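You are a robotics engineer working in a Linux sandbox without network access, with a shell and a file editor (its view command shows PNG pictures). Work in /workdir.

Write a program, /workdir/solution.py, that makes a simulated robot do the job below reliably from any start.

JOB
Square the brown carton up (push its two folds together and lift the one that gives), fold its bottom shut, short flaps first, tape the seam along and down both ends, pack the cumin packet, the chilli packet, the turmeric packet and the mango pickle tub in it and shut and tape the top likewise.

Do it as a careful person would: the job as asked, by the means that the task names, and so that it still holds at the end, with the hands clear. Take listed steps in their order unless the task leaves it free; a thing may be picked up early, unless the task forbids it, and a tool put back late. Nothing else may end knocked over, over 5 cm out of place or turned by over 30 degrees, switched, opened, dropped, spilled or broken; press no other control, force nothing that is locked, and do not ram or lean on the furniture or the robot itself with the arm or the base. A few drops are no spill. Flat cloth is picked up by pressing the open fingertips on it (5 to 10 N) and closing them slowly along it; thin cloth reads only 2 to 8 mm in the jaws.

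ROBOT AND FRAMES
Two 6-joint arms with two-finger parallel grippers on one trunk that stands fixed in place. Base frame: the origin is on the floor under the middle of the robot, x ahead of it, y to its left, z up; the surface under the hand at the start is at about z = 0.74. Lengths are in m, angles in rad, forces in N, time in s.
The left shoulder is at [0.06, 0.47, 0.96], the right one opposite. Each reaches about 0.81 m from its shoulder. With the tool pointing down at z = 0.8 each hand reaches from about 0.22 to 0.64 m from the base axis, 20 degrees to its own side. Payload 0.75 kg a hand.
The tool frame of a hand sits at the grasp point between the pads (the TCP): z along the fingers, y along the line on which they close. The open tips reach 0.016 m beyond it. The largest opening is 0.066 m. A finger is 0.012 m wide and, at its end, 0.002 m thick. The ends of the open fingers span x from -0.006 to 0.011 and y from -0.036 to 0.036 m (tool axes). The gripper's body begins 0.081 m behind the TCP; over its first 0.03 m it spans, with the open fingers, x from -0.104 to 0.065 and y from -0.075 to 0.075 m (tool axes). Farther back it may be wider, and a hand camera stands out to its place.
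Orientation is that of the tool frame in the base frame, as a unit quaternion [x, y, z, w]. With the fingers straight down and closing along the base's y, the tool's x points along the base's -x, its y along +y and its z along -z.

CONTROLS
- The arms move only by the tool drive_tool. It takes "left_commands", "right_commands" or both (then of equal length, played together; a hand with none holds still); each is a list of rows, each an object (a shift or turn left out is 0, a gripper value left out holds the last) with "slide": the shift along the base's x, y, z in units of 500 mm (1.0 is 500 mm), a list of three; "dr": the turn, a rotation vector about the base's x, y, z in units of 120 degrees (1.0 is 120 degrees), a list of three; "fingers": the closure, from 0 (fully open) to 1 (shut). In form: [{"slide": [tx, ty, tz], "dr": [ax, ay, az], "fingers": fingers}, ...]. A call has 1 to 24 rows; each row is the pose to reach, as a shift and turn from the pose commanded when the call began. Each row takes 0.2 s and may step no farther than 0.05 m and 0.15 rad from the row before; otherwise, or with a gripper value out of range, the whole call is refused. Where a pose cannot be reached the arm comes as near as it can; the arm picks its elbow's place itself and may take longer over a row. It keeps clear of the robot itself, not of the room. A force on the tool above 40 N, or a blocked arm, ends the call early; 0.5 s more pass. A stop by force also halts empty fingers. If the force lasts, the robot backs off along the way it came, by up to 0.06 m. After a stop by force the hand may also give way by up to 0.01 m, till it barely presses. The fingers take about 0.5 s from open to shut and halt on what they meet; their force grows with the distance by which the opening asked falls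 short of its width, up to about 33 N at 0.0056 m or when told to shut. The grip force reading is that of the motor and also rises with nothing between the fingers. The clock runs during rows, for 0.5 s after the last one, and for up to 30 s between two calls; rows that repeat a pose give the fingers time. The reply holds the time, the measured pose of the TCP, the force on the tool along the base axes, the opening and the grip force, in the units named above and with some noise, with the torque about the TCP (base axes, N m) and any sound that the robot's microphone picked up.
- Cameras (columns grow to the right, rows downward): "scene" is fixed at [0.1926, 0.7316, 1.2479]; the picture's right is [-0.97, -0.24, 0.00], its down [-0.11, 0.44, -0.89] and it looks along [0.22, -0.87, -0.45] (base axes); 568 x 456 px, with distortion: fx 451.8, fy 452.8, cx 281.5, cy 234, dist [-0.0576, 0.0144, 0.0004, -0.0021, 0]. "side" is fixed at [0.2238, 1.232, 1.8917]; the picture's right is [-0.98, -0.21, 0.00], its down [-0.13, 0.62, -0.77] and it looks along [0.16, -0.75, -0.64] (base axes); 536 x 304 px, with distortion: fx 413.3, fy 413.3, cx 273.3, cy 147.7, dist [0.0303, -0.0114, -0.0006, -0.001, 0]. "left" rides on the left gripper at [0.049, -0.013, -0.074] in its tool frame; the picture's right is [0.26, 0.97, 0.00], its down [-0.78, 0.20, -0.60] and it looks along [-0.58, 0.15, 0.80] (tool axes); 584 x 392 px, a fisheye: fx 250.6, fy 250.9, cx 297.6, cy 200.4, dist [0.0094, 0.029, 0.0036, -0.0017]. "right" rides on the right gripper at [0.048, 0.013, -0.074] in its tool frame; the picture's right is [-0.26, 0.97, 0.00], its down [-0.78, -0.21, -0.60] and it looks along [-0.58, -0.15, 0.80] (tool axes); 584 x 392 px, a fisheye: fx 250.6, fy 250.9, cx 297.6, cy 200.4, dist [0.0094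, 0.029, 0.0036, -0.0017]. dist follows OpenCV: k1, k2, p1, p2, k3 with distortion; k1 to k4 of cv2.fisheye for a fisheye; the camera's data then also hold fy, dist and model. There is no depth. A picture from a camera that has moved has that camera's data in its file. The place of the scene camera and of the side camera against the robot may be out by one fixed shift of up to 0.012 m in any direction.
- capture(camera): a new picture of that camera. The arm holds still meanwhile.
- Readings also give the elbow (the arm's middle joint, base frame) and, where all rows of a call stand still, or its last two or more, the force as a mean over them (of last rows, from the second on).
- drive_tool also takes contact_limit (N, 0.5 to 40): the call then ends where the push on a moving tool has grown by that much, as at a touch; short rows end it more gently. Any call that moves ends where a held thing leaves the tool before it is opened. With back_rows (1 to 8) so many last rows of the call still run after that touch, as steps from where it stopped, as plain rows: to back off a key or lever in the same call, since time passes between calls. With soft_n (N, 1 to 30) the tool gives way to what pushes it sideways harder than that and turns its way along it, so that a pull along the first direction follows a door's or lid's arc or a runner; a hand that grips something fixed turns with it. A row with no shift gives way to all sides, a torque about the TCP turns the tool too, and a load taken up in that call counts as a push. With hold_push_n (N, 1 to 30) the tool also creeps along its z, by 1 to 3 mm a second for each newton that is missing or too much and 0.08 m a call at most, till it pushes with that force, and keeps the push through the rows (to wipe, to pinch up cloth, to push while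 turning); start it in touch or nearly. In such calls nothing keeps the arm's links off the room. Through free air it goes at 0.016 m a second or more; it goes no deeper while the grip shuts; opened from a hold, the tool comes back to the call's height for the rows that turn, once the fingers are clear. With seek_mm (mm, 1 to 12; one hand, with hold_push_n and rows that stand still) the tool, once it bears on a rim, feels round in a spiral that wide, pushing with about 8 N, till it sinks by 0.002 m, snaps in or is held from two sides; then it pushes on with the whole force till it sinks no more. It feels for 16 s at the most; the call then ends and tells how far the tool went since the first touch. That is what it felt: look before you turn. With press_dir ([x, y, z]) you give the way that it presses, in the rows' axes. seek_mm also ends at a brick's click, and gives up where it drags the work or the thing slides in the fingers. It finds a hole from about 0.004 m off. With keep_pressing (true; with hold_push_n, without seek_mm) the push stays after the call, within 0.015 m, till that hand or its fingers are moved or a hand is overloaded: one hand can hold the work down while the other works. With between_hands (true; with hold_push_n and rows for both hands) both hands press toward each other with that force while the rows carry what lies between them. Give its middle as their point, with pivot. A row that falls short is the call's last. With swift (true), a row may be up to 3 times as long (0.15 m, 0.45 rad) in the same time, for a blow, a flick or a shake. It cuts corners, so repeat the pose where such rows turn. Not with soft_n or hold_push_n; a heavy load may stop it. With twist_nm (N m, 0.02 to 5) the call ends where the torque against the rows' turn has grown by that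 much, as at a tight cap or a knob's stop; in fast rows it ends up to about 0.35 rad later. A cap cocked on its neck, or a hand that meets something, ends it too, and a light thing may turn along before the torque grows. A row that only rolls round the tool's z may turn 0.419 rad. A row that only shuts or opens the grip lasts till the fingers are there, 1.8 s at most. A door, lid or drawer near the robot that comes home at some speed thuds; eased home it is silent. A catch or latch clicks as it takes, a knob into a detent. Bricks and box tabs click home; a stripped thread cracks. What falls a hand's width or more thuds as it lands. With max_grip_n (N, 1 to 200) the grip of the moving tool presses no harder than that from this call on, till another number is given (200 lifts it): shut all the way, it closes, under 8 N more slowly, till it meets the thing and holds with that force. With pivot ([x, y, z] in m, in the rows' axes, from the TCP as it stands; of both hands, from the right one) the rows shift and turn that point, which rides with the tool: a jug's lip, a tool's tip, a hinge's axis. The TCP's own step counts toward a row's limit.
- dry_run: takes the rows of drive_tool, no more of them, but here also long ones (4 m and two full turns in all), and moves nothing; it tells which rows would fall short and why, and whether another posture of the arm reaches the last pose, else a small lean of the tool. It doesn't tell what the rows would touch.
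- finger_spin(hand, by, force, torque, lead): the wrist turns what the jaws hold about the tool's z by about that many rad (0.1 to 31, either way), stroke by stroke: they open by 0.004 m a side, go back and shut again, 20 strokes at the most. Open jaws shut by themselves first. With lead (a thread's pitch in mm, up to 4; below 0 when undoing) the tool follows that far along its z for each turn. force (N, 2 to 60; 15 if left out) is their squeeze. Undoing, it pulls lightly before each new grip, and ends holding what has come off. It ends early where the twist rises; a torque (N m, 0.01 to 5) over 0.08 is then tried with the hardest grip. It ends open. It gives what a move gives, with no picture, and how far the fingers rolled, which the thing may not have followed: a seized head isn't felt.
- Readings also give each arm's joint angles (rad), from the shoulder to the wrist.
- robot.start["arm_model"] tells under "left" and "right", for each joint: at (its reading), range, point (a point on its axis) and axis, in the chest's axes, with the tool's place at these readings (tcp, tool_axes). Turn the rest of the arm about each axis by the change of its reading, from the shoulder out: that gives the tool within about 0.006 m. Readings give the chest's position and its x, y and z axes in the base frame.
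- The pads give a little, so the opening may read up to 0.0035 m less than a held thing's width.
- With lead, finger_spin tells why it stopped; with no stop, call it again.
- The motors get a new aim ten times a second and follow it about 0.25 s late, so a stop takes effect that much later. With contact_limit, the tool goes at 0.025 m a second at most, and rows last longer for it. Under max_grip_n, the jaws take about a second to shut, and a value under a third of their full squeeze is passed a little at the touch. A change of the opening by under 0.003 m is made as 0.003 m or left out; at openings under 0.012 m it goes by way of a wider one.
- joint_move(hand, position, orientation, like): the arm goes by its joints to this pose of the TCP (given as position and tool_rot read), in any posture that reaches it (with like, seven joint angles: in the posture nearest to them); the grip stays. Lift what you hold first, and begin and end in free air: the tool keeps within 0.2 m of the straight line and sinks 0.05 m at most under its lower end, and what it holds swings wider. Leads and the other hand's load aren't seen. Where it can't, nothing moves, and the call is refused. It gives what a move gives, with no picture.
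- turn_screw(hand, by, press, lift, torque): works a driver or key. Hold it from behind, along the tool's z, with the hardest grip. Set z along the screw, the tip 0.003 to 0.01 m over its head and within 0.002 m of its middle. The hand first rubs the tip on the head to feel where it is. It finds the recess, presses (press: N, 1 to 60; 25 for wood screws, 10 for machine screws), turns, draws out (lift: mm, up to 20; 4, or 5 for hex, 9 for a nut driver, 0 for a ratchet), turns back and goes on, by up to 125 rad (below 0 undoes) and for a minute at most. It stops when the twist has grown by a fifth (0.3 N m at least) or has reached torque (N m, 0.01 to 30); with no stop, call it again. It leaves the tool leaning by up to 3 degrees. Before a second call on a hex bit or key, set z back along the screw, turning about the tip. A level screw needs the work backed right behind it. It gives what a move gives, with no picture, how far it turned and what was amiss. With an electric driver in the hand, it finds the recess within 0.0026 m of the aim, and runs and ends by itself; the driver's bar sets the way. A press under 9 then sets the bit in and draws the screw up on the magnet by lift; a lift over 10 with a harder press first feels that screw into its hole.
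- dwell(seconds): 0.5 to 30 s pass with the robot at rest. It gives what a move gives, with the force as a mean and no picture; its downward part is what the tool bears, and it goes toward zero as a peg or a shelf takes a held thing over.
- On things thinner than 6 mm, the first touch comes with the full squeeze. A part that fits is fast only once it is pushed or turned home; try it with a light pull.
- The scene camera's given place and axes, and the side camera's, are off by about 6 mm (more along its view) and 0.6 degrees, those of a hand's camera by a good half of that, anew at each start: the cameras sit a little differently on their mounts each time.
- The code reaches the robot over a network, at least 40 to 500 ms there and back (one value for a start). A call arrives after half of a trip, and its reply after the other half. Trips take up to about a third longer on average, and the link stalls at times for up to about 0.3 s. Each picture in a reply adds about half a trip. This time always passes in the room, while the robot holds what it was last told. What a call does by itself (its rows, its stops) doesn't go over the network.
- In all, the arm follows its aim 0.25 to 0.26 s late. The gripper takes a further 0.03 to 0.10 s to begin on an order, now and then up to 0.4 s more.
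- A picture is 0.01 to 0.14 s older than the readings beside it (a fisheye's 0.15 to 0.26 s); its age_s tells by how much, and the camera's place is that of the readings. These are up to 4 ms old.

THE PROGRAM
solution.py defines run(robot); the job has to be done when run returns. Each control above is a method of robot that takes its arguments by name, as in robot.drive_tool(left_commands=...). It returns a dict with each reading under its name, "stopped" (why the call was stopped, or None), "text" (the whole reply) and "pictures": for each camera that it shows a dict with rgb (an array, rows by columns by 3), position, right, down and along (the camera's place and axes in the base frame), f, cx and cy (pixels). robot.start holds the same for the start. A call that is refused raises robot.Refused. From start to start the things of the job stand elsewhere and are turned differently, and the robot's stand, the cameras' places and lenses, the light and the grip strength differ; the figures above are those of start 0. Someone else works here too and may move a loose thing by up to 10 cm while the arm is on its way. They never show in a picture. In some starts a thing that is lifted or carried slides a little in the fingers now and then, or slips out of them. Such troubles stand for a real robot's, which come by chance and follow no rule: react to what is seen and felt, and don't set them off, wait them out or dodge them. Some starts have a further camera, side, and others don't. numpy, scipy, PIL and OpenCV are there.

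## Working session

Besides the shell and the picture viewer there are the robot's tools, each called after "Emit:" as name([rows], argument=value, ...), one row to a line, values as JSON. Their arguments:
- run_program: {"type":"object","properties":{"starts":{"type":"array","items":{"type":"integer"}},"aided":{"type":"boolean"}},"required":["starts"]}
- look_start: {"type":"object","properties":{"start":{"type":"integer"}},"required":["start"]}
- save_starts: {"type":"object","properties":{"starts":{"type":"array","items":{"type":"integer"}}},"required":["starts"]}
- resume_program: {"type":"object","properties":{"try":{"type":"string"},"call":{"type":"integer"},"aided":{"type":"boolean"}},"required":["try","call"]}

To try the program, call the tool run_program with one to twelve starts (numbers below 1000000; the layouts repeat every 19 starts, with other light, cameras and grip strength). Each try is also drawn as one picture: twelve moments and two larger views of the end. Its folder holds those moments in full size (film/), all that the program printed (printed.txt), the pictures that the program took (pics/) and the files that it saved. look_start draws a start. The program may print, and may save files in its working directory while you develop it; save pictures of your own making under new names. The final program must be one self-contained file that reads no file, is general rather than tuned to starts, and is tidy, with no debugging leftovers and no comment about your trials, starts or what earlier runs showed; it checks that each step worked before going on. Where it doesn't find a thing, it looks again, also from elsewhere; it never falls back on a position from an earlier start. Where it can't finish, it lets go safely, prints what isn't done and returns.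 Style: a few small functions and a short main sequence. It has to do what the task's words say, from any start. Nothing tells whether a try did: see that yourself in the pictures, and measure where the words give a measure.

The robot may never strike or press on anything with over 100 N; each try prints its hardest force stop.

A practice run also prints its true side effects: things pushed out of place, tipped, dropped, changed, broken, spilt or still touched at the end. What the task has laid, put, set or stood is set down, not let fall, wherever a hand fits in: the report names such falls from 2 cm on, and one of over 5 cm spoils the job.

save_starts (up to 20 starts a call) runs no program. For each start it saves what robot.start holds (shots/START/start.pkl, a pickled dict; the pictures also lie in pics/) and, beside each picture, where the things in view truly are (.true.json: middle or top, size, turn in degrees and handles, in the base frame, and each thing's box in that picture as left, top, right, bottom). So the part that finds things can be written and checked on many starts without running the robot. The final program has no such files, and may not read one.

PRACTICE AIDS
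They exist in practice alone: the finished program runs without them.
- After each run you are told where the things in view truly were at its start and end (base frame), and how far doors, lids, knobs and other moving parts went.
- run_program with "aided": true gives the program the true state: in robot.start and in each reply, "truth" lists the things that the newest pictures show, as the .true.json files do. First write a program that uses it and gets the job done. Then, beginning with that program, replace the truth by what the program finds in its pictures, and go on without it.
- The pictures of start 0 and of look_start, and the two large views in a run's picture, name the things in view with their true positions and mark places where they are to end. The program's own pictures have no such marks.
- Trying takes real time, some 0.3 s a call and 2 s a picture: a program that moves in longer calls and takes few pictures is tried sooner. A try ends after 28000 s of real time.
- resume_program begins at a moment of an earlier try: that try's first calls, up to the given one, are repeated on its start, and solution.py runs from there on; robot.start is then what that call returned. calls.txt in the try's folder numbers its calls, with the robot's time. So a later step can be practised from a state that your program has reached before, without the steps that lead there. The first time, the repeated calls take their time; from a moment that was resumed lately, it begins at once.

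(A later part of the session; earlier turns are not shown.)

```bash
cd /workdir; cat dev/h2.py; echo -------; cat dev/s1.py; echo ------; cat dev/s4.py
```

```text
def cpos():
    c = np.array(TRUTH['brown carton']['centre']); c[2] = TABLE; return c
def drag(rig, goal):
    for _ in range(3):
        c = cpos(); yaw = TRUTH['brown carton']['yaw'] + 90; d = goal - c
        if np.linalg.norm(d) < 0.012 and abs(yaw) < 3: return
        def poses(c, yaw, dz):
            a = turn(Z, yaw) @ X; u = np.cross(Z, a)
            return [tipat(c + u * 0.05 + Z * (0.008 + dz), lean('left', 20, a))], [tipat(c - u * 0.10 + Z * (0.012 + dz), lean('right', 20, a))]
        rig.move(*poses(c, yaw, 0.06), fingers={'left': 0.3, 'right': 0.3})
        rig.move(*poses(c, yaw, 0.012))
        rig.move(*poses(c, yaw, -0.001), free=False, step=0.01)
        rig.move(*poses(goal + unit(d) * 0.008, 0, -0.001), free=False, step=0.012, spin=0.05)
        rig.move(*poses(goal, 0, 0.04), free=False)
def edge_pose(hand, kind, t, w, fold, gap, z):
    """pose whose lowest fingertip corner is at height z and whose pushing tip is gap outside the fold"""
    s = SIDE[hand]
    R = lean(hand, t) if kind == 'a' else frame(s * Y * np.sin(np.radians(t)) - Z * np.cos(np.radians(t)), Y)
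    C = np.array([[x, y, 0.016] for x in (-0.006, 0.011) for y in (-w / 2 - 0.003, -w / 2, w / 2, w / 2 + 0.003)]) @ R.T
    low = C[:, 2].min(); near = C[C[:, 2] < low + 0.009]
    return np.array([fold[0], fold[1] - s * gap - s * (s * near[:, 1]).max(), TABLE + z - low]), R
def vee(c, alpha, t, w, b, out=0.0, down=0.0):
    """right hand: lower fingertip on the right wall, b from the fold"""
    a, t = np.radians(alpha), np.radians(t)
    tip = c + np.array([0, -0.105 - (0.15 - b) * np.cos(a) - out * np.sin(a), 0.003 + (0.15 - b) * np.sin(a) - out * np.cos(a) - down])
    R = frame(Y * np.sin(t) - Z * np.cos(t), Y)
    return tip - R @ [0.0025, -w / 2, 0.016], R
def feel_down(rig, hands, step=0.003, most=0.03):
    """lowers the hands in small steps till each bears on something"""
    todo = list(hands)
    for _ in range(int(most / step)):
        rig.move(**{h: [(rig.arm[h].aim[0] - Z * step, None)] for h in todo}, free=False)
        todo = [h for h in todo if not (rig.arm[h].p[2] - rig.arm[h].aim[0][2] > 0.0015 and rig.arm[h].force[2] > 9)]
        if not todo: return True
-------
def fold_at(alpha):
    a = np.radians(alpha)
    return np.array([0, -0.15 * np.cos(a), 0.15 * np.sin(a)])
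def arc_push(alpha, force):
    d = Y * 0.21 - fold_at(alpha)
    return unit(d) * force
def open_up(rig):
    gy = TRUTH['blue tape gun']['centre'][1]
    QUIET[0] = True; drag(rig, np.array([0.335, gy + 0.35, TABLE])); BOTH[0] = True
    c = cpos(); l, r = rig.arm['left'], rig.arm['right']
    L = lambda gap, z: [edge_pose('left', 'u', 45, 0, c + Y * 0.105, gap, z)]
    Rr = lambda gap, z: [edge_pose('right', 'a', 31, 0, c - Y * 0.255, gap, z)]
    rig.move(L(0.008, 0.04), Rr(0.010, 0.05), fingers={'left': 1, 'right': 1})
    rig.move(L(0.008, 0.009), Rr(0.010, 0.009), step=0.015)
    feel_down(rig, HANDS)
    z = r.p[2] - Rr(0, 0)[0][0][2] + 0.001
    rig.move(None, Rr(0.010, z + 0.001), free=False)
    rig.go('right', *Rr(0.006, z), step=0.004)
    for k in range(8):
        rig.go('right', (r.aim[0] + Y * 0.008 + Z * (Rr(0, z)[0][0][2] - r.p[2]) * 0.6, None), free=False, step=0.004)
        if r.aim[0][1] - r.p[1] > 0.007: break
    hinge = r.p - fold_at(2); QUIET[0] = False
    rig.move([(None, None, -Y * 10)], [(r.p, None, Y * 15)], free=False)
    for al, f in ((10, 20), (20, 18), (35, 15), (50, 14)):
        rig.move([(None, None, -Y * f * 0.7)], [(hinge + fold_at(al), None, arc_push(al, f))], free=False, step=0.008)
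    MEMO['hinge'] = hinge; MEMO['stop'] = l.aim[:2]
    return hinge

def square(rig):
    hinge = open_up(rig); l, r = rig.arm['left'], rig.arm['right']; R0 = r.aim[1]
    rig.move([(None, None, -Y * 4)], [(hinge + fold_at(al), None, arc_push(al, 7)) for al in (60, 70, 80, 88)], free=False, step=0.014)
    rig.move([(None, None)], [(hinge + fold_at(90), None, Y * 4 - Z * 11)], free=False, step=0.014)
    B = hinge + R0 @ [-0.005, 0, 0.016]; MEMO['B'] = B; say('B', r3(B), r3(cpos() + [0, -0.105, 0.0035]))
    Rl = frame(-Y * np.sin(np.radians(36)) - Z * np.cos(np.radians(36)), Y)
    top = lambda al, dz: tipat(np.array([B[0], B[1] + 0.075, TABLE + 0.007 + dz]) + fold_at(al), Rl)
    rig.go('left', (l.aim[0] + Y * 0.02 + Z * 0.015, None), (l.aim[0] + Y * 0.05 + Z * 0.17, None), top(94, 0.03), top(94, 0.012))
    feel_down(rig, ['left'])
    dz = l.p[2] - top(90, 0)[0][2]
    rig.move([(*top(al, dz), -Z * 8) for al in (100, 104)], [(hinge + fold_at(al), None, Y * 3 - Z * 3) for al in (96, 100)], free=False, step=0.012)
    rig.go('right', (r.p + [0, -0.02, 0.015], None), (r.p + [0, -0.1, 0.05], None), free=False)
    BOTH[0] = False
    rig.go('left', *[(*top(al, dz), -Z * 8) for al in (112, 120, 128, 136)], free=False, step=0.012)
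    rig.robot.dwell(seconds=3)
    rig.go('left', *[(*top(al, dz + up), -Z * f) for al, up, f in ((125, 0, 4), (112, 0, 3), (100, 0.002, 0), (94, 0.008, 0), (94, 0.04, 0))], free=False, step=0.016)
    note('rest', TRUTH['left wall']['now'], r3(cpos()))
def clamp_pose(hand, mid, half, roll, yaw=0):
    s = SIDE[hand]; Q = turn(Z, yaw)
    R = Q @ turn(Y, roll - 60) @ frame(s * Y, s * Z)
    return tipat(mid - Q @ Y * s * half, R)
def stand_up(rig):
    l, r = rig.arm['left'], rig.arm['right']
    al = TRUTH['left wall']['now']; yaw = TRUTH['brown carton']['yaw'] + 90
    mid = cpos() + Z * 0.09 - Y * 0.087 / np.tan(np.radians(al))
    P = lambda mid, half, roll, yaw=0, f=0: [[(*clamp_pose(h, mid, half, roll, yaw), turn(Z, yaw) @ Y * SIDE[h] * f)] for h in HANDS]
    BOTH[0] = True
    rig.move(*P(mid + Z * 0.12, 0.15, 0, yaw), fingers={'left': 0, 'right': 0})
    rig.move(*P(mid, 0.135, 0, yaw))
    rig.move(*P(mid, 0.106, 0, yaw, 8), free=False, step=0.008)
    high = mid + Z * 0.085
    rig.move(*P(mid + Z * 0.03, 0.106, 0, yaw, 8), free=False, step=0.015)
    rig.move(*P(high, 0.106, 25, 0, 8), free=False, step=0.015)
    rig.move(*P(high, 0.106, 90, 0, 8), free=False, step=0.015)
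    low = np.array([0.35, high[1] - 0.03, TABLE + 0.1255])
    rig.move(*P(low + Z * 0.012, 0.106, 90, 0, 8), free=False, step=0.015)
    rig.move(*P(low - Z * 0.002, 0.106, 90, 0, 8), free=False, step=0.005)
    rig.move(*P(low, 0.15, 90, 0, 0), free=False, step=0.01)
def flap_pose(hand, hinge, inward, angle, radius, t, off=0.0):
    a = np.radians(angle)
    along, normal = Z * np.cos(a) + inward * np.sin(a), Z * np.sin(a) - inward * np.cos(a)
    R = frame(inward * np.sin(np.radians(t)) - Z * np.cos(np.radians(t)), np.cross(Z, inward))
    C = np.array([[-0.005, 0, 0.016], [0.010, 0, 0.016]]) @ R.T
    return hinge + along * radius + normal * (0.0035 + off) - C[np.argmin(C @ normal)], R
def flaps(): return {k.replace(' flap', ''): round(v['now']) for k, v in TRUTH.items() if 'flap' in k and abs(v['now']) > 2}
def box():
    t = TRUTH['inside']; f, b = TRUTH['brown carton'], TRUTH.get('back wall')
    if b and min(f['n'], b['n']) > t['n']: return np.round((np.array(f['centre']) + b['centre']) / 2 * [1, 1, 0], 3), f['yaw']
    return np.array(t['top']) * [1, 1, 0], t['yaw']
def swing(rig, goal):
    c, yaw = box(); by = -(yaw + 180); by = (by + 180) % 360 - 180
    pose = lambda c, a, z: (c + turn(Z, a) @ Y * 0.0765 + Z * z, turn(Z, a) @ frame(-Z, Y))
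    rig.move([(rig.arm['left'].p * [1, 1, 0] + Z * 1.05, None), pose(c, -by, 1.03)], [([0.33, -0.25, 1.02], frame(-Z, Y))], fingers={'left': 0.3})
    rig.go('left', pose(c, -by, 0.975), step=0.015)
    rig.go('left', fingers=1, free=False)
    rig.go('left', *[pose(c + (goal - c) * t, -by * (1 - t), 0.977) for t in np.linspace(0.1, 1, 10)], free=False, step=0.015, spin=0.08)
    rig.go('left', fingers=0.3, free=False)
    rig.go('left', pose(goal, 0, 1.03))
def long_flaps(rig, rim, hold=3):
    c, yaw = box(); u = turn(Z, (yaw + 90) % 180 - 90) @ Y
    def go(L, **k):
        Q = [[flap_pose(h, c + Z * rim - u * SIDE[h] * 0.075, u * SIDE[h], a, 0.046, 47, off) for h in HANDS] for a, off in L]
        return rig.move([q[0] for q in Q], [q[1] for q in Q], **k)
    rig.move([(flap_pose('left', c + Z * 1.0 + u * 0.075, -u, 0, 0.046, 47, 0.04))], [(flap_pose('right', c + Z * 1.0 - u * 0.075, u, 0, 0.046, 47, 0.04))], fingers={'left': 1, 'right': 1})
    go([(0, 0.02)])
    for L in ([(0, 0.003), (15, 0)], [(30, 0), (45, 0)], [(60, 0), (75, 0), (92, -0.002)]):
        if go(L, free=False, step=0.01): break
    rig.robot.dwell(seconds=hold); a = flaps()
    go([(70, 0), (50, 0.005), (30, 0.02)], free=False, step=0.015); note('long', a, flaps())
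------
def put_gun(rig):
    g, G = MEMO['gun']; p = g + G @ GRIP; r = rig.arm['right']
    tipped = lambda a, dz=0, yaw=0: (p + Z * (dz + (turn(Y, a) @ (GRIP - NOSE) - GRIP + NOSE)[2]), turn(Z, yaw) @ G @ turn(Y, a) @ IN_GUN)
    rig.go('right', tipped(75, 0.12, -50), tipped(60, 0.04, -10), tipped(50, 0.02))
    rig.go('right', tipped(45), free=False, step=0.01); gunline()
    r.carry(2.0, r.centre * 0, r.tip * 0)
    rig.go('right', tipped(30), tipped(15), tipped(5), tipped(0), free=False, step=0.015); gunline()
    r.carry()
    rig.go('right', fingers=0, free=False)
    rig.go('right', (p + Z * 0.04, None), (p + Z * 0.15, None), free=False); gunline()
def flip_pose(hand, mid, half, roll, yaw=0, f=0):
    s = SIDE[hand]; Q = turn(Z, yaw)
    R = Q @ turn(Y, roll) @ frame(s * Y, s * Z)
    return (*tipat(mid - Q @ Y * s * half, R), Q @ Y * s * f)
def flip(rig):
    c, yaw = box(); s = axes_of(yaw, X); yaw = np.degrees(np.arctan2(s[1], s[0]))
    mid = c + Z * 0.831
    P = lambda *L: [[flip_pose(h, *l) for l in L] for h in HANDS]
    BOTH[0] = True
    rig.travel(*P((mid + Z * 0.17, 0.15, 0, yaw)), fingers={'left': 0.7, 'right': 0.7}, bend=-1)
    rig.move(*P((mid, 0.11, 0, yaw)))
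    rig.move(*P((mid, 0.078, 0, yaw, 8)), free=False, step=0.008)
    high = np.array([0.335, c[1], 0.905])
    rig.move(*P((mid + Z * 0.03, 0.078, 0, yaw, 8), (high, 0.078, -20, 0, 8)), free=False, step=0.015); say(box(), flaps())
    rig.move(*P((high, 0.078, -90, 0, 8)), free=False); say(box(), flaps())
    rig.move(*P((high, 0.078, -160, 0, 8), (high - Z * 0.05, 0.078, -180, 0, 8)), free=False, step=0.015); say(box(), flaps())
    low = high * [1, 1, 0] + Z * 0.827
    rig.move(*P((low, 0.078, -180, 0, 8)), free=False, step=0.006)
    rig.move(*P((low, 0.11, -180, 0, 0), (low + Z * 0.17, 0.15, -180)), free=False, step=0.015); say(box(), flaps())
```

```bash
cd /workdir; cat dev/s6.py; echo -------; cat dev/e25.py; echo ------; cat dev/dbg.py; echo -----; cat dev/aid.py; echo ----; cat dev/geo.py
```

```text
def swing(rig, rim, goal, start, end, depth=0.055):
    c, yaw = box(); start = yaw + 90 + 180 * np.round((start - yaw - 90) / 180)
    pose = lambda c, a, z: (c + turn(Z, a) @ X * 0.077 + Z * (rim + z), turn(Z, a - 90) @ frame(-Z, Y))
    rig.travel([pose(c, start, 0.115)], [([0.33, -0.27, 1.02], frame(-Z, Y))], fingers={'left': 0.2, 'right': 0})
    rig.go('left', pose(c, start, depth), step=0.015)
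    rig.go('left', fingers=1, free=False)
    for U in (np.linspace(0.1, 0.5, 5), np.linspace(0.6, 1, 5)):
        rig.go('left', *[pose(c + (goal - c) * u, start + (end - start) * u, depth + 0.002) for u in U], free=False, step=0.015, spin=0.08); say('   ', box(), flaps())
    rig.go('left', fingers=0.3, free=False)
    rig.go('left', pose(goal, end, 0.12)); expect(goal, end + 90); say('   swung', goal, box(), flaps())
def thing(name):
    t = TRUTH[name]; return np.array(t['centre']), t['yaw']
def tl(name): t = TRUTH[name]; say('   ', name, t['centre'], t['yaw'], t['tilt'], t['n'] == NCALL[0], box(), flaps())
def leaning(a, L): return frame(a * np.sin(np.radians(L)) - Z * np.cos(np.radians(L)), np.cross(Z, a))
def pick(rig, name, hand, L, rho=0, psi=0):
    c, yaw = thing(name); out = unit((c - shoulder(hand)) * [1, 1, 0]); tub = 'tub' in name
    a = out if tub else turn(Z, yaw) @ Y; a = a * np.sign(a @ out)
    rho = rho * np.sign(np.cross(a, -Z) @ out); b = turn(Z, psi * np.sign(np.cross(a, out)[2])) @ a
    R = turn(b, rho) @ leaning(b, L)
    tip = c * [1, 1, 0] + (a * 0.008 + Z * 0.786 if tub else a * 0.016 + Z * (0.762 - abs(rho) * 0.0002))
    p = tipat(tip, R)[0]; back = -R[:, 2]
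    rig.travel(**{hand: [in_reach(hand, p + back * 0.08 + Z * 0.13, R)]}, fingers={hand: 0})
    rig.go(hand, (p + back * 0.08 + Z * 0.02, R), (p + back * 0.04, R)); rig.look(hand)
    rig.go(hand, (p, R), step=0.012)
    rig.go(hand, fingers=1, free=False, max_grip_n=15); tl(name)
    rig.go(hand, (p + Z * 0.03, R), step=0.012); tl(name)
    rig.go(hand, in_reach(hand, p + back * 0.08 + Z * 0.17, R)); tl(name); rig.look(hand)
def place(rig, name, hand, along, across, tipz, push=0):
    c, yaw = box(); s = axes_of(yaw, Y); t = np.cross(s, Z) * np.sign(across); R = leaning(t, 25)
    at = lambda s_, t_, z: tipat(c + s * s_ + t * t_ + Z * z, leaning(t, np.interp(z, [0.9, 0.96], [25, 25 if across > 0 else 8])))
    T = abs(across); mid = 0.016 if 'packet' in name else 0.02
    rig.travel(**{hand: [at(along * 0.5, mid, 0.99)]})
    rig.go(hand, at(along * 0.5, mid, 0.96)); tl(name)
    rig.go(hand, at(along, mid, 0.915), at(along, T, 0.9), at(along, T, 0.84), free=False, step=0.015); tl(name)
    rig.go(hand, at(along, T, tipz + 0.01), free=False, step=0.015); tl(name)
    rig.go(hand, at(along, T, tipz), free=False, step=0.005); tl(name)
    rig.go(hand, fingers=0.05, free=False, max_grip_n=200); tl(name)
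    if push:
        rig.go(hand, at(along, T, 0.805), free=False)
        rig.go(hand, at(-push * 0.012, T - 0.008, 0.805), fingers=1, free=False)
        rig.go(hand, at(-push * 0.012, T - 0.008, 0.774), free=False, step=0.01); tl(name)
        rig.go(hand, *[at(push * u, T - 0.008, 0.774) for u in np.linspace(-0.009, 0.015, 8)], fingers=(1, 0), free=False); tl(name)
        rig.go(hand, at(0, T - 0.008, 0.79), fingers=0.3, free=False)
    rig.go(hand, at(along * (not push), T - 0.005, 0.85), at(0, T - 0.005, 0.9), at(0, mid, 0.96), at(0, mid, 0.98), free=False); tl(name)
def park(rig, hand): rig.travel(**{hand: [([0.3, -SIDE[hand] * 0.3, 1.02], frame(-Z, Y))]})
-------
def trial(rig):
    for h in HANDS:
        rig.flip_wrist(h, np.array([0.33, -SIDE[h] * 0.25, 1.03]), frame(-Z, Y), 1); say(rig.reply['text'][:900]); rig.go(h)
    swing(rig, 0.843, np.array([0.29, 0.0, 0]), 90, 0)
    pick(rig, 'cumin packet', 'left', 25); place(rig, 'cumin packet', 'left', 0.02, 0.044, 0.771, 1)
    pick(rig, 'chilli packet', 'left', 30, rho=12); place(rig, 'chilli packet', 'left', -0.02, 0.044, 0.771, -1); rig.look('left')
    park(rig, 'left')
    pick(rig, 'turmeric packet', 'right', 25, psi=15); place(rig, 'turmeric packet', 'right', 0, 0.046, 0.771)
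    pick(rig, 'mango pickle tub', 'right', 25); place(rig, 'mango pickle tub', 'right', 0, -0.055, 0.7935); rig.look('right')
    park(rig, 'right'); rig.look('scene')
------
# ---- development logging (never part of the final program)
import pickle, traceback
def say(*a):
    with open('say.txt', 'a') as f: print(*a, file=f)
def r3(x, n=3): return np.round(np.asarray(x, float), n).tolist()
RIG = []; LOG = []; TRUTH = {}; NCALL = [0]
def _note(o):
    for t in o.get('truth') or []: TRUTH[t['name'].replace('brown carton ', '')] = dict(t, n=NCALL[0])
def _extra(o):
    return ' | '.join(l for l in o['text'].split('\n') if not l.startswith(('left_', 'right_', 'chest', 'time_s', 'left joints', 'right joints', 'stops so far', 'truth', 'heard')))[:230]
def tline():
    c = TRUTH.get('brown carton')
    if not c: return ''
    return f"C {c['centre']} {c['yaw']:.0f} {c.get('tilt')} " + ' '.join(f"{''.join(w[0] for w in k.split())}={v['now']:.1f}" for k, v in sorted(TRUTH.items()) if 'now' in v and v['n'] == NCALL[0] and (abs(v['now']) > 3.5) and abs(v['now'] - 89) > 2 and k not in ('back wall', 'right wall'))
class Spy:
    def __init__(s, robot): s.r = robot; s.start = robot.start; s.Refused = robot.Refused; _note(robot.start)
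    def __getattr__(s, name):
        def call(**kw):
            o = getattr(s.r, name)(**kw); NCALL[0] += 1; _note(o)
            LOG.append(dict(n=NCALL[0], name=name, kw=kw, o={k: v for k, v in o.items() if k != 'pictures'}, pic=(o.get('pictures') or {}).get(kw.get('camera')), cam=kw.get('camera'), bias=RIG[0].bias if RIG else None))
            return o
        return call
_follow = Rig.follow
def _logged(s, paths, fingers={}, free=True, **options):
    aims = {h: v[-1] for h, v in paths.items()}
    n0 = len(s.heard); out = _follow(s, paths, fingers, free, **options)
    line = f"#{NCALL[0]} {s.reply['time_s']:.0f}s"
    for h in HANDS if BOTH[0] else aims:
        p, R = aims.get(h, s.arm[h].aim)[:2]
        a = s.arm[h]
        line += f" {h[0].upper()} {r3(p)} e{r3((a.p - p) * 1000, 0)} {np.degrees(np.linalg.norm(rotvec(a.R @ R.T))):.0f}d F{r3(a.force, 0)} o{a.opening*1000:.0f}".replace('.0,', ',').replace('.0]', ']').replace(', ', ',')
    _state(s); LOG[-1]['TRUTH'] = dict(TRUTH)
    if not QUIET[0]: say(line, tline(), _extra(s.reply), s.heard[n0:])
    return out
Rig.follow = _logged
def _state(rig):
    LOG[-1]['state'] = {h: dict(a.__dict__) for h, a in rig.arm.items()}; MEMO['bias'] = rig.bias, rig.certainty
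    LOG[-1]['memo'] = pickle.dumps(MEMO)
MEMO = {}; QUIET = [False]; BOTH = [False]
def note(*a):
    with open("note.txt", "a") as f: print(*a, file=f)
def run(robot):
    if 'RESUME' in globals(): NCALL[0] = RESUME[0]
    rig = Rig(Spy(robot)); RIG.append(rig)
    if 'RESUME' in globals():
        import base64
        st, memo, truth = pickle.loads(base64.b64decode(RESUME[1]))
        MEMO.update(pickle.loads(memo))
        for k, v in truth.items(): TRUTH.setdefault(k, v)
        for h, d in st.items(): rig.arm[h].__dict__.update(d)
        rig.bias, rig.certainty = MEMO.get('bias', (rig.bias, rig.certainty))
        if 'left_position' in robot.start: rig.take(robot.start)
    try: trial(rig)
    except Exception: say(traceback.format_exc()); print(traceback.format_exc()[-300:])
    pickle.dump(LOG, open('log.pkl', 'wb'))
def expect(c, yaw): pass
-----
def flaps(): return {''.join(w[0] for w in k.split()[:2]): round(v['now']) for k, v in TRUTH.items() if 'flap' in k and abs(v['now']) > 2 and v['n'] == NCALL[0]}
def true_box():
    t = TRUTH['inside']; f, b = TRUTH['brown carton'], TRUTH.get('back wall')
    if b and min(f['n'], b['n']) > t['n']: return np.round((np.array(f['centre']) + b['centre']) / 2 * [1, 1, 0], 3), f['yaw']
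    return np.array(t['top']) * [1, 1, 0], t['yaw']
def aided_locate(box):
    c, yaw = true_box(); yaw += 180 * np.round((box.yaw - yaw) / 180)
    say('   locate: off by', r3((c - box.middle) * 1000, 0), round(yaw - box.yaw), flaps())
    if 'FAKE' not in globals(): box.moved(c, yaw)
def true_gun():
    t = TRUTH['blue tape gun']; return np.array(t['centre']), turn(Z, t['yaw'])
def true_roller(T, R):
    t = T['blue tape gun']; c, h = np.array(t['centre']), np.array(t['handles'][0])
    d = unit(c - h); gy = -unit(R[:, 1] - d * (d @ R[:, 1])); gz = np.cross(d, gy)
    G = turn(gz, -np.degrees(np.arctan2(0.017, 0.094))) @ np.column_stack([d, gy, gz])
    return c + G @ ROLLER, G
def roller_line(T, R, box):
    p, G = true_roller(T, R); l = box.axes.T @ (p - box.at()); G = box.axes.T @ G
    return f"roller along {l[0]*1000:.0f} across {l[1]*1000:.0f} up {l[2]*1000:.0f} lean {np.degrees(np.arctan2(G[0, 0], -G[2, 0])):.0f} side {np.degrees(np.arcsin(G[1, 0])):.0f}"
----
def aabb(x, y, z): return block([np.mean(x), np.mean(y), np.mean(z)], np.eye(3), [abs(np.diff(v)[0]) for v in (x, y, z)])
def hand_blocks(w):
    B = {'body': aabb((-0.032, 0.032), (-0.075, 0.075), (-0.081, -0.11)), 'motor': aabb((-0.035, 0.035), (-0.03, 0.03), (-0.11, -0.22)),
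         'd405': aabb((-0.104, -0.06), (-0.021, 0.021), (-0.096, -0.135)), 'bracket': aabb((-0.065, -0.03), (-0.012, 0.012), (-0.115, -0.135)),
         'fish': aabb((0.04, 0.065), (-0.025, 0.025), (-0.07, -0.1))}
    for s in (-1, 1):
        for k, (z0, z1) in enumerate(((0.016, 0.004), (0.004, -0.012), (-0.012, -0.035), (-0.035, -0.081))):
            d = 0.016 - (z0 + z1) / 2
            B[f'f{k}{"+-"[s < 0]}'] = aabb((-0.006 - d * 0.25, 0.011 + d * 0.15), (s * w / 2, s * (w / 2 + 0.002 + min(d * 0.5, 0.04))), (z0, z1))
    return B
GUNB = {'handle': aabb((-0.153, -0.035), (-0.028, -0.006), (-0.018, 0.018)), 'roll': aabb((-0.012, 0.084), (-0.04, 0.056), (-0.025, 0.027)),
        'plate': aabb((-0.04, 0.13), (-0.06, -0.02), (-0.029, -0.025)), 'roller': aabb((0.131, 0.151), (-0.061, -0.041), (-0.025, 0.025))}
_S = np.array([p + (1,) for p in product(np.linspace(-1, 1, 5), repeat=3) if max(map(abs, p)) == 1])
def bdist(A, B):
    best = (9, '', '')
    for P, Q in ((A, B), (B, A)):
        pts = np.array([_S @ b.T for b in P.values()])
        for kb, b in Q.items():
            h = np.linalg.norm(b[:, :3], axis=0); d = np.abs((pts - b[:, 3]) @ (b[:, :3] / h)) - h
            d = (np.linalg.norm(np.maximum(d, 0), axis=-1) + np.minimum(d.max(-1), 0)).min(1); i = d.argmin()
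            if d[i] < best[0]: best = (d[i], list(P)[i], kb) if P is A else (d[i], kb, list(P)[i])
    return best
def put(B, p, R): return {k: placed(b[None], p, R)[0] for k, b in B.items()}
def arm_blocks(hand, q, w):
    p, R, ax, pt = chain(hand, q); B = put(hand_blocks(w), p, R)
    for k, (a, b) in {'fore': (pt[2], pt[3]), 'upper': (pt[1], pt[2])}.items(): B[k] = block((a + b) / 2, frame(b - a, ax[1]), (0.06, 0.07, np.linalg.norm(b - a) + 0.04))
    return B
ROOM = {'platform': aabb((-0.3, 0.18), (-0.8, 0.8), (0.5, 0.833)), 'table': aabb((0.21, 0.9), (-0.9, 0.5), (0.6, 0.74))}
```

```bash
cd /workdir; cat dev/e15.py; echo -------; cat dev/cal.py; echo ------; cat dev/cal3.py; echo -----; cat dev/off.py; echo ----; cat dev/fake.py
```

```text
def trial(rig):
    QUIET[0] = True
    rng = np.random.default_rng(1); t = TRUTH['inside']
    c = np.array(t['top']) * [1, 1, 0] + turn(Z, t['yaw'] + 90) @ [0.045, -0.075, 0.75]
    park = lambda h: [([0.30, -SIDE[h] * 0.42, 1.0], frame(-Z, Y))]
    for h in HANDS:
        rig.travel(**{o: park(o) for o in HANDS if o != h}, fingers={o: 0 for o in HANDS})
        n = 0
        while n < 16:
            az, el, d = np.radians(-SIDE[h] * rng.uniform(20, 200)), np.radians(rng.uniform(35, 88)), rng.uniform(0.27, 0.36)
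            R = frame(-v, turn(Z, rng.uniform(-120, 120)) @ Y) @ turn(Y, 22)
            p = c + v * d - R @ [0.049, 0, -0.074]
            q = joints_for(h, p, R, rig.arm[h].q)
            if joint_margin(q) < 0.3 or p[2] < 0.88 or p[0] < 0.2 or abs(q[3]) > 2 or q[2] > 2.6 or (p - 0.2 * R[:, 2])[2] < 1.0 or abs(q[4]) < 0.15: continue
            if rig.travel(**{h: [(p, R)]}): say('stop', rig.reply['text'][-400:]); continue
            rig.look(h); n += 1
-------
exec(open('/workdir/dev/off.py').read())
def brown(cam, blocks):
    uv = np.mgrid[4:cam.rgb.shape[1]:8, 4:cam.rgb.shape[0]:8].reshape(2, -1).T
    t = cam.tint[uv[:, 1], uv[:, 0]]; ok = struck(blocks, cam.p, cam.p + cam.rays(uv)) & (np.abs(t - [0.22, 0.33]).max(1) < 0.17) & (cam.light[uv[:, 1], uv[:, 0]] > 25)
    ref = np.median(t[ok], 0); d = cam.tint - ref
    return np.minimum((0.2 - np.maximum(np.abs(d.sum(2)), 1.2 * np.abs(d[..., 0] - d[..., 1]))) / 0.15, (cam.light - 12) / 8).astype(np.float32), ref
def fit6(cam, blocks):
    like, ref = brown(cam, blocks); ol = Outline(cam, like); x = np.zeros(6); sig = np.array([.02] * 3 + [.06] * 3)
    proj = lambda x, P: cam.pixels((P - cam.p - x[:3]) @ (rotmat(x[3:]) @ cam.R))
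    for gate in (25, 20, 14, 10, 7, 5, 4, 3, 3):
        i, sp, n = silhouette(blocks, cam.p + x[:3]); P = np.einsum('nij,nj->ni', blocks[i], sp)
        u = proj(x, P); N = unit(proj(x, P + n * 0.0005) - u); m, ok = ol.match(u, N, gate)
        f = lambda x: np.r_[((proj(x, P[ok]) - m[ok]) * N[ok]).sum(1) / (gate / 4), x / sig * 0.5]
        r = least_squares(f, x, loss='soft_l1', x_scale=sig); x = r.x
    C = np.linalg.inv(r.jac.T @ r.jac)
    return x, C, ok, u, r.fun[:-6] * gate / 4, ref, ol
if __name__ == '__main__':
  out = {}
  for s in (4, 1, 7):
    o, yaw = flat_truth(truth(s)); B = lying_carton(o, yaw); ims = []
    for e in log(f'runs/031_start{s}'):
        if 'left_position' in e['o']: last = e['o']
        if not e['cam']: continue
        cam = Cam(e['pic']); x, C, ok, u, res, ref, ol = fit6(cam, B); h = e['cam']
        p = np.array(last[h + '_position']); dt = x[:3] + rotmat(x[3:]) @ (p - cam.p) - (p - cam.p)
        q = np.delete(last[h + '_joint angles'], 2)
        out.setdefault((s, h), []).append(dict(x=x, C=C, q=q, p=p, cp=cam.p, cR=cam.R, ok=ok.mean(), n=e['n'], F=last[h + '_force']))
        if 0: print(s, h[0], r3(q, 1), 'tcp', r3(dt * 1000, 0), 'rot', r3(np.degrees(x[3:]), 1), f'ok {ok.mean():.2f} rms {res.std():.2f} m {res.mean():.2f}', r3(ref, 2), r3(np.sqrt(np.diag(C))[:3].max() * 1000, 1))
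        im = draw(cam, [], 0.6, gain=1.3)
        for a, k in zip(u, ok): cv2.circle(im, tuple(np.int32(np.clip(a * 0.6, -999, 999))), 1, (0, 255, 0) if k else (255, 0, 0), -1)
        ims.append(im)
    sheet(ims[::2], f'tmp/c{s}.png', 4)
  pickle.dump(out, open('tmp/cal.pkl', 'wb'))
------
exec(open('/workdir/dev/cal.py').read().split('if __name__')[0])
import time
class R0:
    def __init__(s): s.bias, s.certainty = np.zeros(36), np.diag(BIAS_SPREAD ** -2.0)
    def calibrate(s, b, c): s.bias, s.certainty = b, c
def cams(run):
    out = []
    for e in log(run):
        if 'left_position' in e['o']: last = e['o']
        if e['cam']: out.append(Camera(e['pic'], e['cam'], np.delete(last[e['cam'] + '_joint angles'], 2) if e['cam'] in HANDS else None))
    return out
if __name__ == '__main__':
  B0 = {}
  for s in (4, 1, 7):
    o, yaw = flat_truth(truth(s)); C = cams(f'runs/031_start{s}'); rig = R0()
    shape = lambda v: lying_carton(v[:2], v[2], v[3]) + np.outer([0, 0, v[4]], [0, 0, 0, 1])
    g = np.array([o[0] + 0.005, o[1] - 0.005, yaw + 1, 2, 0]); t = time.time()
    ol = [Outline(c, brown(c, shape(g))[0]) for c in C]
    v, sh = fit(rig, shape, g, [0.02, 0.02, 5, 1, 0.002], ol, learn=True)
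    print(s, f'{time.time() - t:.1f}s', r3((v[:2] - o[:2]) * 1000, 1), r3(v[2] - yaw, 2), r3(v[3:], 4), r3(sh.min(), 2))
    for h in HANDS:
        b = rig.bias[BIAS[h]]; print('  ', h, r3(b[:3] * 1000, 1), r3(np.degrees(b[3:]), 1))
        W = np.array([np.r_[c.p - c.pose(rig.bias)[0], rotvec(c.R @ c.pose(rig.bias)[1].T)] for c in C if c.name == h])
        print('     wobble', r3(W[:, :3].std(0) * 1000, 1), r3(np.degrees(W[:, 3:].std(0)), 2))
    B0[s] = rig.bias, rig.certainty
  pickle.dump(B0, open('tmp/bias.pkl', 'wb'))
-----
import sys, glob, json, pickle, os
from PIL import Image
for _f in sorted(glob.glob('/workdir/src/[0-8]*.py')): exec(compile(open(_f).read(),_f,'exec'))
Cam=Camera
np.set_printoptions(linewidth=200,suppress=True,precision=4)
def r3(x, n=3): return np.round(np.asarray(x, float), n).tolist()
def loadpic(path):
    d = json.load(open(path.replace('.png', '.json'))); d['rgb'] = np.array(Image.open(path).convert('RGB')); return d
def draw(cam, segs, scale=1.5, col=(255, 0, 255), img=None, gain=1.0):
    if img is None:
        img = cv2.resize(np.clip(cam.rgb * gain, 0, 255).astype(np.uint8), None, fx=scale, fy=scale, interpolation=cv2.INTER_CUBIC)
    for a, b in segs:
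        P = np.linspace(a, b, 16); uv = (cam.project(P) + 0.5) * scale - 0.5
        if np.abs(uv).max() < 1e4: cv2.polylines(img, [np.round(uv * 16).astype(np.int32)], False, col, 1, cv2.LINE_AA, 4)
    return img
def sheet(imgs, out, cols=3):
    H = max(i.shape[0] for i in imgs); W = max(i.shape[1] for i in imgs); rows = (len(imgs) + cols - 1) // cols
    m = np.zeros((H * rows, W * cols, 3), np.uint8)
    for k, i in enumerate(imgs): m[(k // cols) * H:(k // cols) * H + i.shape[0], (k % cols) * W:(k % cols) * W + i.shape[1]] = i
    Image.fromarray(m).save(out)
def loop(P): return [(P[i], P[(i + 1) % len(P)]) for i in range(len(P))]
def lastrun(): return sorted(glob.glob('/workdir/runs/*'))[-1]
def rectify(cam, o, ex, ey, xr, yr, res=0.0004, gain=1.0, grid=0.02):
    xs = np.arange(xr[0], xr[1], res); ys = np.arange(yr[0], yr[1], res)
    X = np.asarray(o) + xs[None, :, None] * np.asarray(ex) + ys[:, None, None] * np.asarray(ey)
    uv = cam.project(X).astype(np.float32)
    im = cv2.remap(np.clip(cam.rgb * gain, 0, 255).astype(np.uint8), uv[..., 0], uv[..., 1], cv2.INTER_CUBIC)
    if grid:
        ov = im.copy()
        for g in np.arange(np.ceil(xr[0] / grid), xr[1] / grid):
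            i = int(round((g * grid - xr[0]) / res)); cv2.line(ov, (i, 0), (i, len(ys)), (255, 0, 0), 1)
        for g in np.arange(np.ceil(yr[0] / grid), yr[1] / grid):
            i = int(round((g * grid - yr[0]) / res)); cv2.line(ov, (0, i), (len(xs), i), (255, 0, 0), 1)
        im = cv2.addWeighted(im, 0.7, ov, 0.3, 0)
        for g in np.arange(np.ceil(xr[0] / grid), xr[1] / grid):
            cv2.putText(im, f'{g*grid*1000:.0f}', (int((g * grid - xr[0]) / res) + 1, 10), 0, 0.35, (255, 255, 0), 1)
        for g in np.arange(np.ceil(yr[0] / grid), yr[1] / grid):
            cv2.putText(im, f'{g*grid*1000:.0f}', (1, int((g * grid - yr[0]) / res) - 1), 0, 0.35, (255, 255, 0), 1)
    return im
def plot(series, w=260, h=200, title='', rng=None):
    im = np.full((h, w, 3), 255, np.uint8); A = np.vstack([np.c_[x, y] for x, y in series])
    lo, hi = (A.min(0), A.max(0)) if rng is None else (np.array(rng[0]), np.array(rng[1]))
    T = lambda P: ((P - lo) / (hi - lo + 1e-9) * [w - 20, -(h - 30)] + [10, h - 10]).astype(np.int32)
    cv2.line(im, tuple(T(np.array([lo[0], 0]))), tuple(T(np.array([hi[0], 0]))), (200, 200, 200))
    for (x, y), c in zip(series, [(255, 0, 0), (0, 150, 0), (0, 0, 255), (200, 120, 0), (150, 0, 150), (0, 150, 150)] * 5):
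        P = T(np.c_[x, y]); cv2.polylines(im, [P], False, c, 1, cv2.LINE_AA)
        for p in P: cv2.circle(im, tuple(p), 1, c, -1)
    cv2.putText(im, f'{title} y {lo[1]:.3g}..{hi[1]:.3g}', (2, 12), 0, 0.4, (0, 0, 0), 1)
    return im

def log(run=None): return pickle.load(open((run or lastrun())+'/log.pkl','rb'))
def shots(run=None, out='/workdir/tmp/a.png', cols=3, scale=0.9, sel=None, cams=None, gain=1.4):
    P=[e for e in log(run) if e['cam'] and (cams is None or e['cam'] in cams)]
    if sel is not None: P=[P[i] for i in sel] if not isinstance(sel,slice) else P[sel]
    ims=[]
    for e in P:
        im=draw(Cam(e['pic']),[],scale,gain=gain); cv2.putText(im,f"#{e['n']} {e['cam']}",(4,14),0,0.5,(255,255,0),1); ims.append(im)
    sheet(ims,out,cols)
def truth(s):
    T = {}
    for f in glob.glob(f'/workdir/shots/{s}/pics/*.true.json'): T.update({t['name'].replace('brown carton ', ''): t for t in json.load(open(f))['things']})
    return T
def flat_truth(T):
    t = T['inside']
    yaw = t['yaw'] + 90
    return np.array(t['top']) * [1, 1, 0] + turn(Z, yaw) @ X * 0.0447, yaw
def replay(run, a=0, b=9999, both=False):
    for e in log(run if '/' in run else glob.glob(f'/workdir/runs/{run}*')[0]):
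        if a <= e['n'] <= b and 'state' in e:
            s = f"#{e['n']}"
            for h, d in e['state'].items():
                if both or h + '_commands' in e['kw']: s += f" {h[0].upper()} {r3(d['aim'][0])} e{np.int32(np.round((d['p'] - d['aim'][0]) * 1000)).tolist()} F{np.int32(d['force']).tolist()} o{d['opening'] * 1000:.0f}"
            T = e.get('TRUTH', {}); c = T.get('brown carton')
            if c: s += f" C{c['centre']} {c['yaw']:.0f} {c.get('tilt')}"
            s += ' ' + ' '.join(f"{''.join(w[0] for w in k.split()[:2])}={v['now']:.0f}" for k, v in sorted(T.items()) if 'now' in v and v['n'] == e['n'] and abs(v['now']) > 3.5 and abs(v['now'] - 90) > 3)
            print(s.replace(', ', ','), e['o']['stopped'] or '')
----
# offline dry run of solution.py from its RESUME state: checks joints, prints margins
import sys, pickle, base64, os, numpy as np
os.chdir('/workdir/tmp')
src = open('/workdir/solution.py').read(); G = {}; exec(compile(src, 'solution.py', 'exec'), G)
from scipy.spatial.transform import Rotation
HANDS = G['HANDS']; exec(open('/workdir/dev/geo.py').read(), G); W = {h: 0.066 for h in HANDS}; G['OBST'] = {}
class Fake:
    Refused = ValueError
    def __init__(s, start): s.start = start; s.o = dict(start); s.o.pop('truth', None); s.n = 0; s.rig = None
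    def out(s):
        for h, a in s.rig.arm.items():
            s.o[h + '_position'] = a.aim[0]; s.o[h + '_tool_rot'] = Rotation.from_matrix(a.aim[1]).as_quat(); s.o[h + '_joint angles'] = np.insert(a.q, 2, 0)
        return dict(s.o, stopped=None, text='')
    def drive_tool(s, **k):
        s.o['time_s'] += 0.7 + 0.2 * len(k.get('left_commands') or k.get('right_commands')); return s.out()
    def joint_move(s, **k): return s.out()
    def dwell(s, seconds): s.o['time_s'] += seconds; return s.out()
    def capture(s, camera): return dict(s.out(), pictures=pickle.load(open('/workdir/shots/0/start.pkl', 'rb'))['pictures'])
run, call = sys.argv[1], int(sys.argv[2])
L = pickle.load(open(f'/workdir/runs/{run}/log.pkl', 'rb'))
F = Fake(dict([e for e in L if e['n'] <= call and 'left_position' in e['o']][-1]['o']))
Rig, Arm = G['Rig'], G['Arm']; init = Rig.__init__
def ini(s, r): init(s, r); F.rig = s
Rig.__init__ = ini
Q = {h: [] for h in HANDS}; cmd = Arm.command
def c2(s, *a):
    q0 = s.q; o = cmd(s, *a); Q[s.hand].append((s.q, np.abs(s.q - q0).max())); return o
Arm.command = c2
fol = Rig.follow
def f2(s, paths, *a, **k):
    for h in Q: Q[h].clear()
    q0 = {h: s.arm[h].q for h in HANDS}
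    for h, f in (a[0] if a else k.get('fingers', {})).items(): W[h] = 0.066 * (1 - np.min(f))
    o = fol(s, paths, *a, **k); line = f"#{G['NCALL'][0]} {F.o['time_s']:.0f}s"; bad = False
    for h in paths:
        q = np.array([x[0] for x in Q[h]]); m = min(G['joint_margin'](x) for x in q); d = max(x[1] for x in Q[h])
        b = np.abs(q[:, 4]).min(); line += f" {h[0]} m{m:.2f} d{d:.2f} b{b:.2f} {np.round(q[-1], 1).tolist()}".replace(', ', ','); bad |= m < 0.1 or d > 0.3 or b < 0.2
    worst = {}
    for i in range(max(len(v) for v in Q.values())):
        B = {}
        for h in HANDS:
            q = Q[h][i][0] if Q[h] else q0[h]; B[h] = G['arm_blocks'](h, q, W[h])
            if h == 'right' and s.arm[h].weight > 3:
                p, R = G['chain'](h, q)[:2]; Rg = R @ G['HOLD'].T; B[h].update(G['put'](G['GUNB'], p - Rg @ G['GRIP'], Rg))
        cand = {'LR': G['bdist'](B['left'], B['right'])}
        for h in paths:
            own = {k: v for k, v in B[h].items() if k != 'upper'}
            cand[h[0]] = G['bdist']({k: v for k, v in own.items() if k[:2] != 'f0'}, G['ROOM'])
            if G['OBST']: cand[h[0] + 'o'] = G['bdist']({k: v for k, v in own.items() if k[:2] not in ('f0', 'f1') and k != 'roller'}, G['OBST'])
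        for kk, v in cand.items(): worst[kk] = min(worst.get(kk, v), v)
    for kk, v in worst.items():
        if v[0] < (0.03 if kk == 'LR' else 0.012): line += f" [{kk} {v[0]*1000:.0f} {v[1]}/{v[2]}]"; bad = True
    fr = sys._getframe(1)
    while fr.f_code.co_name in ('move', 'go', 'travel', 'roll'): fr = fr.f_back
    if bad or len(sys.argv) > 3: print(fr.f_code.co_name, line, '<<<' * int(bad))
    return o
Rig.follow = f2; G['say'] = lambda *a: print(*a) if 'Traceback' in str(a[0]) else None; G['note'] = lambda *a: None
G['FAKE'] = 1
G['run'](F); print('end', F.o['time_s'])
```

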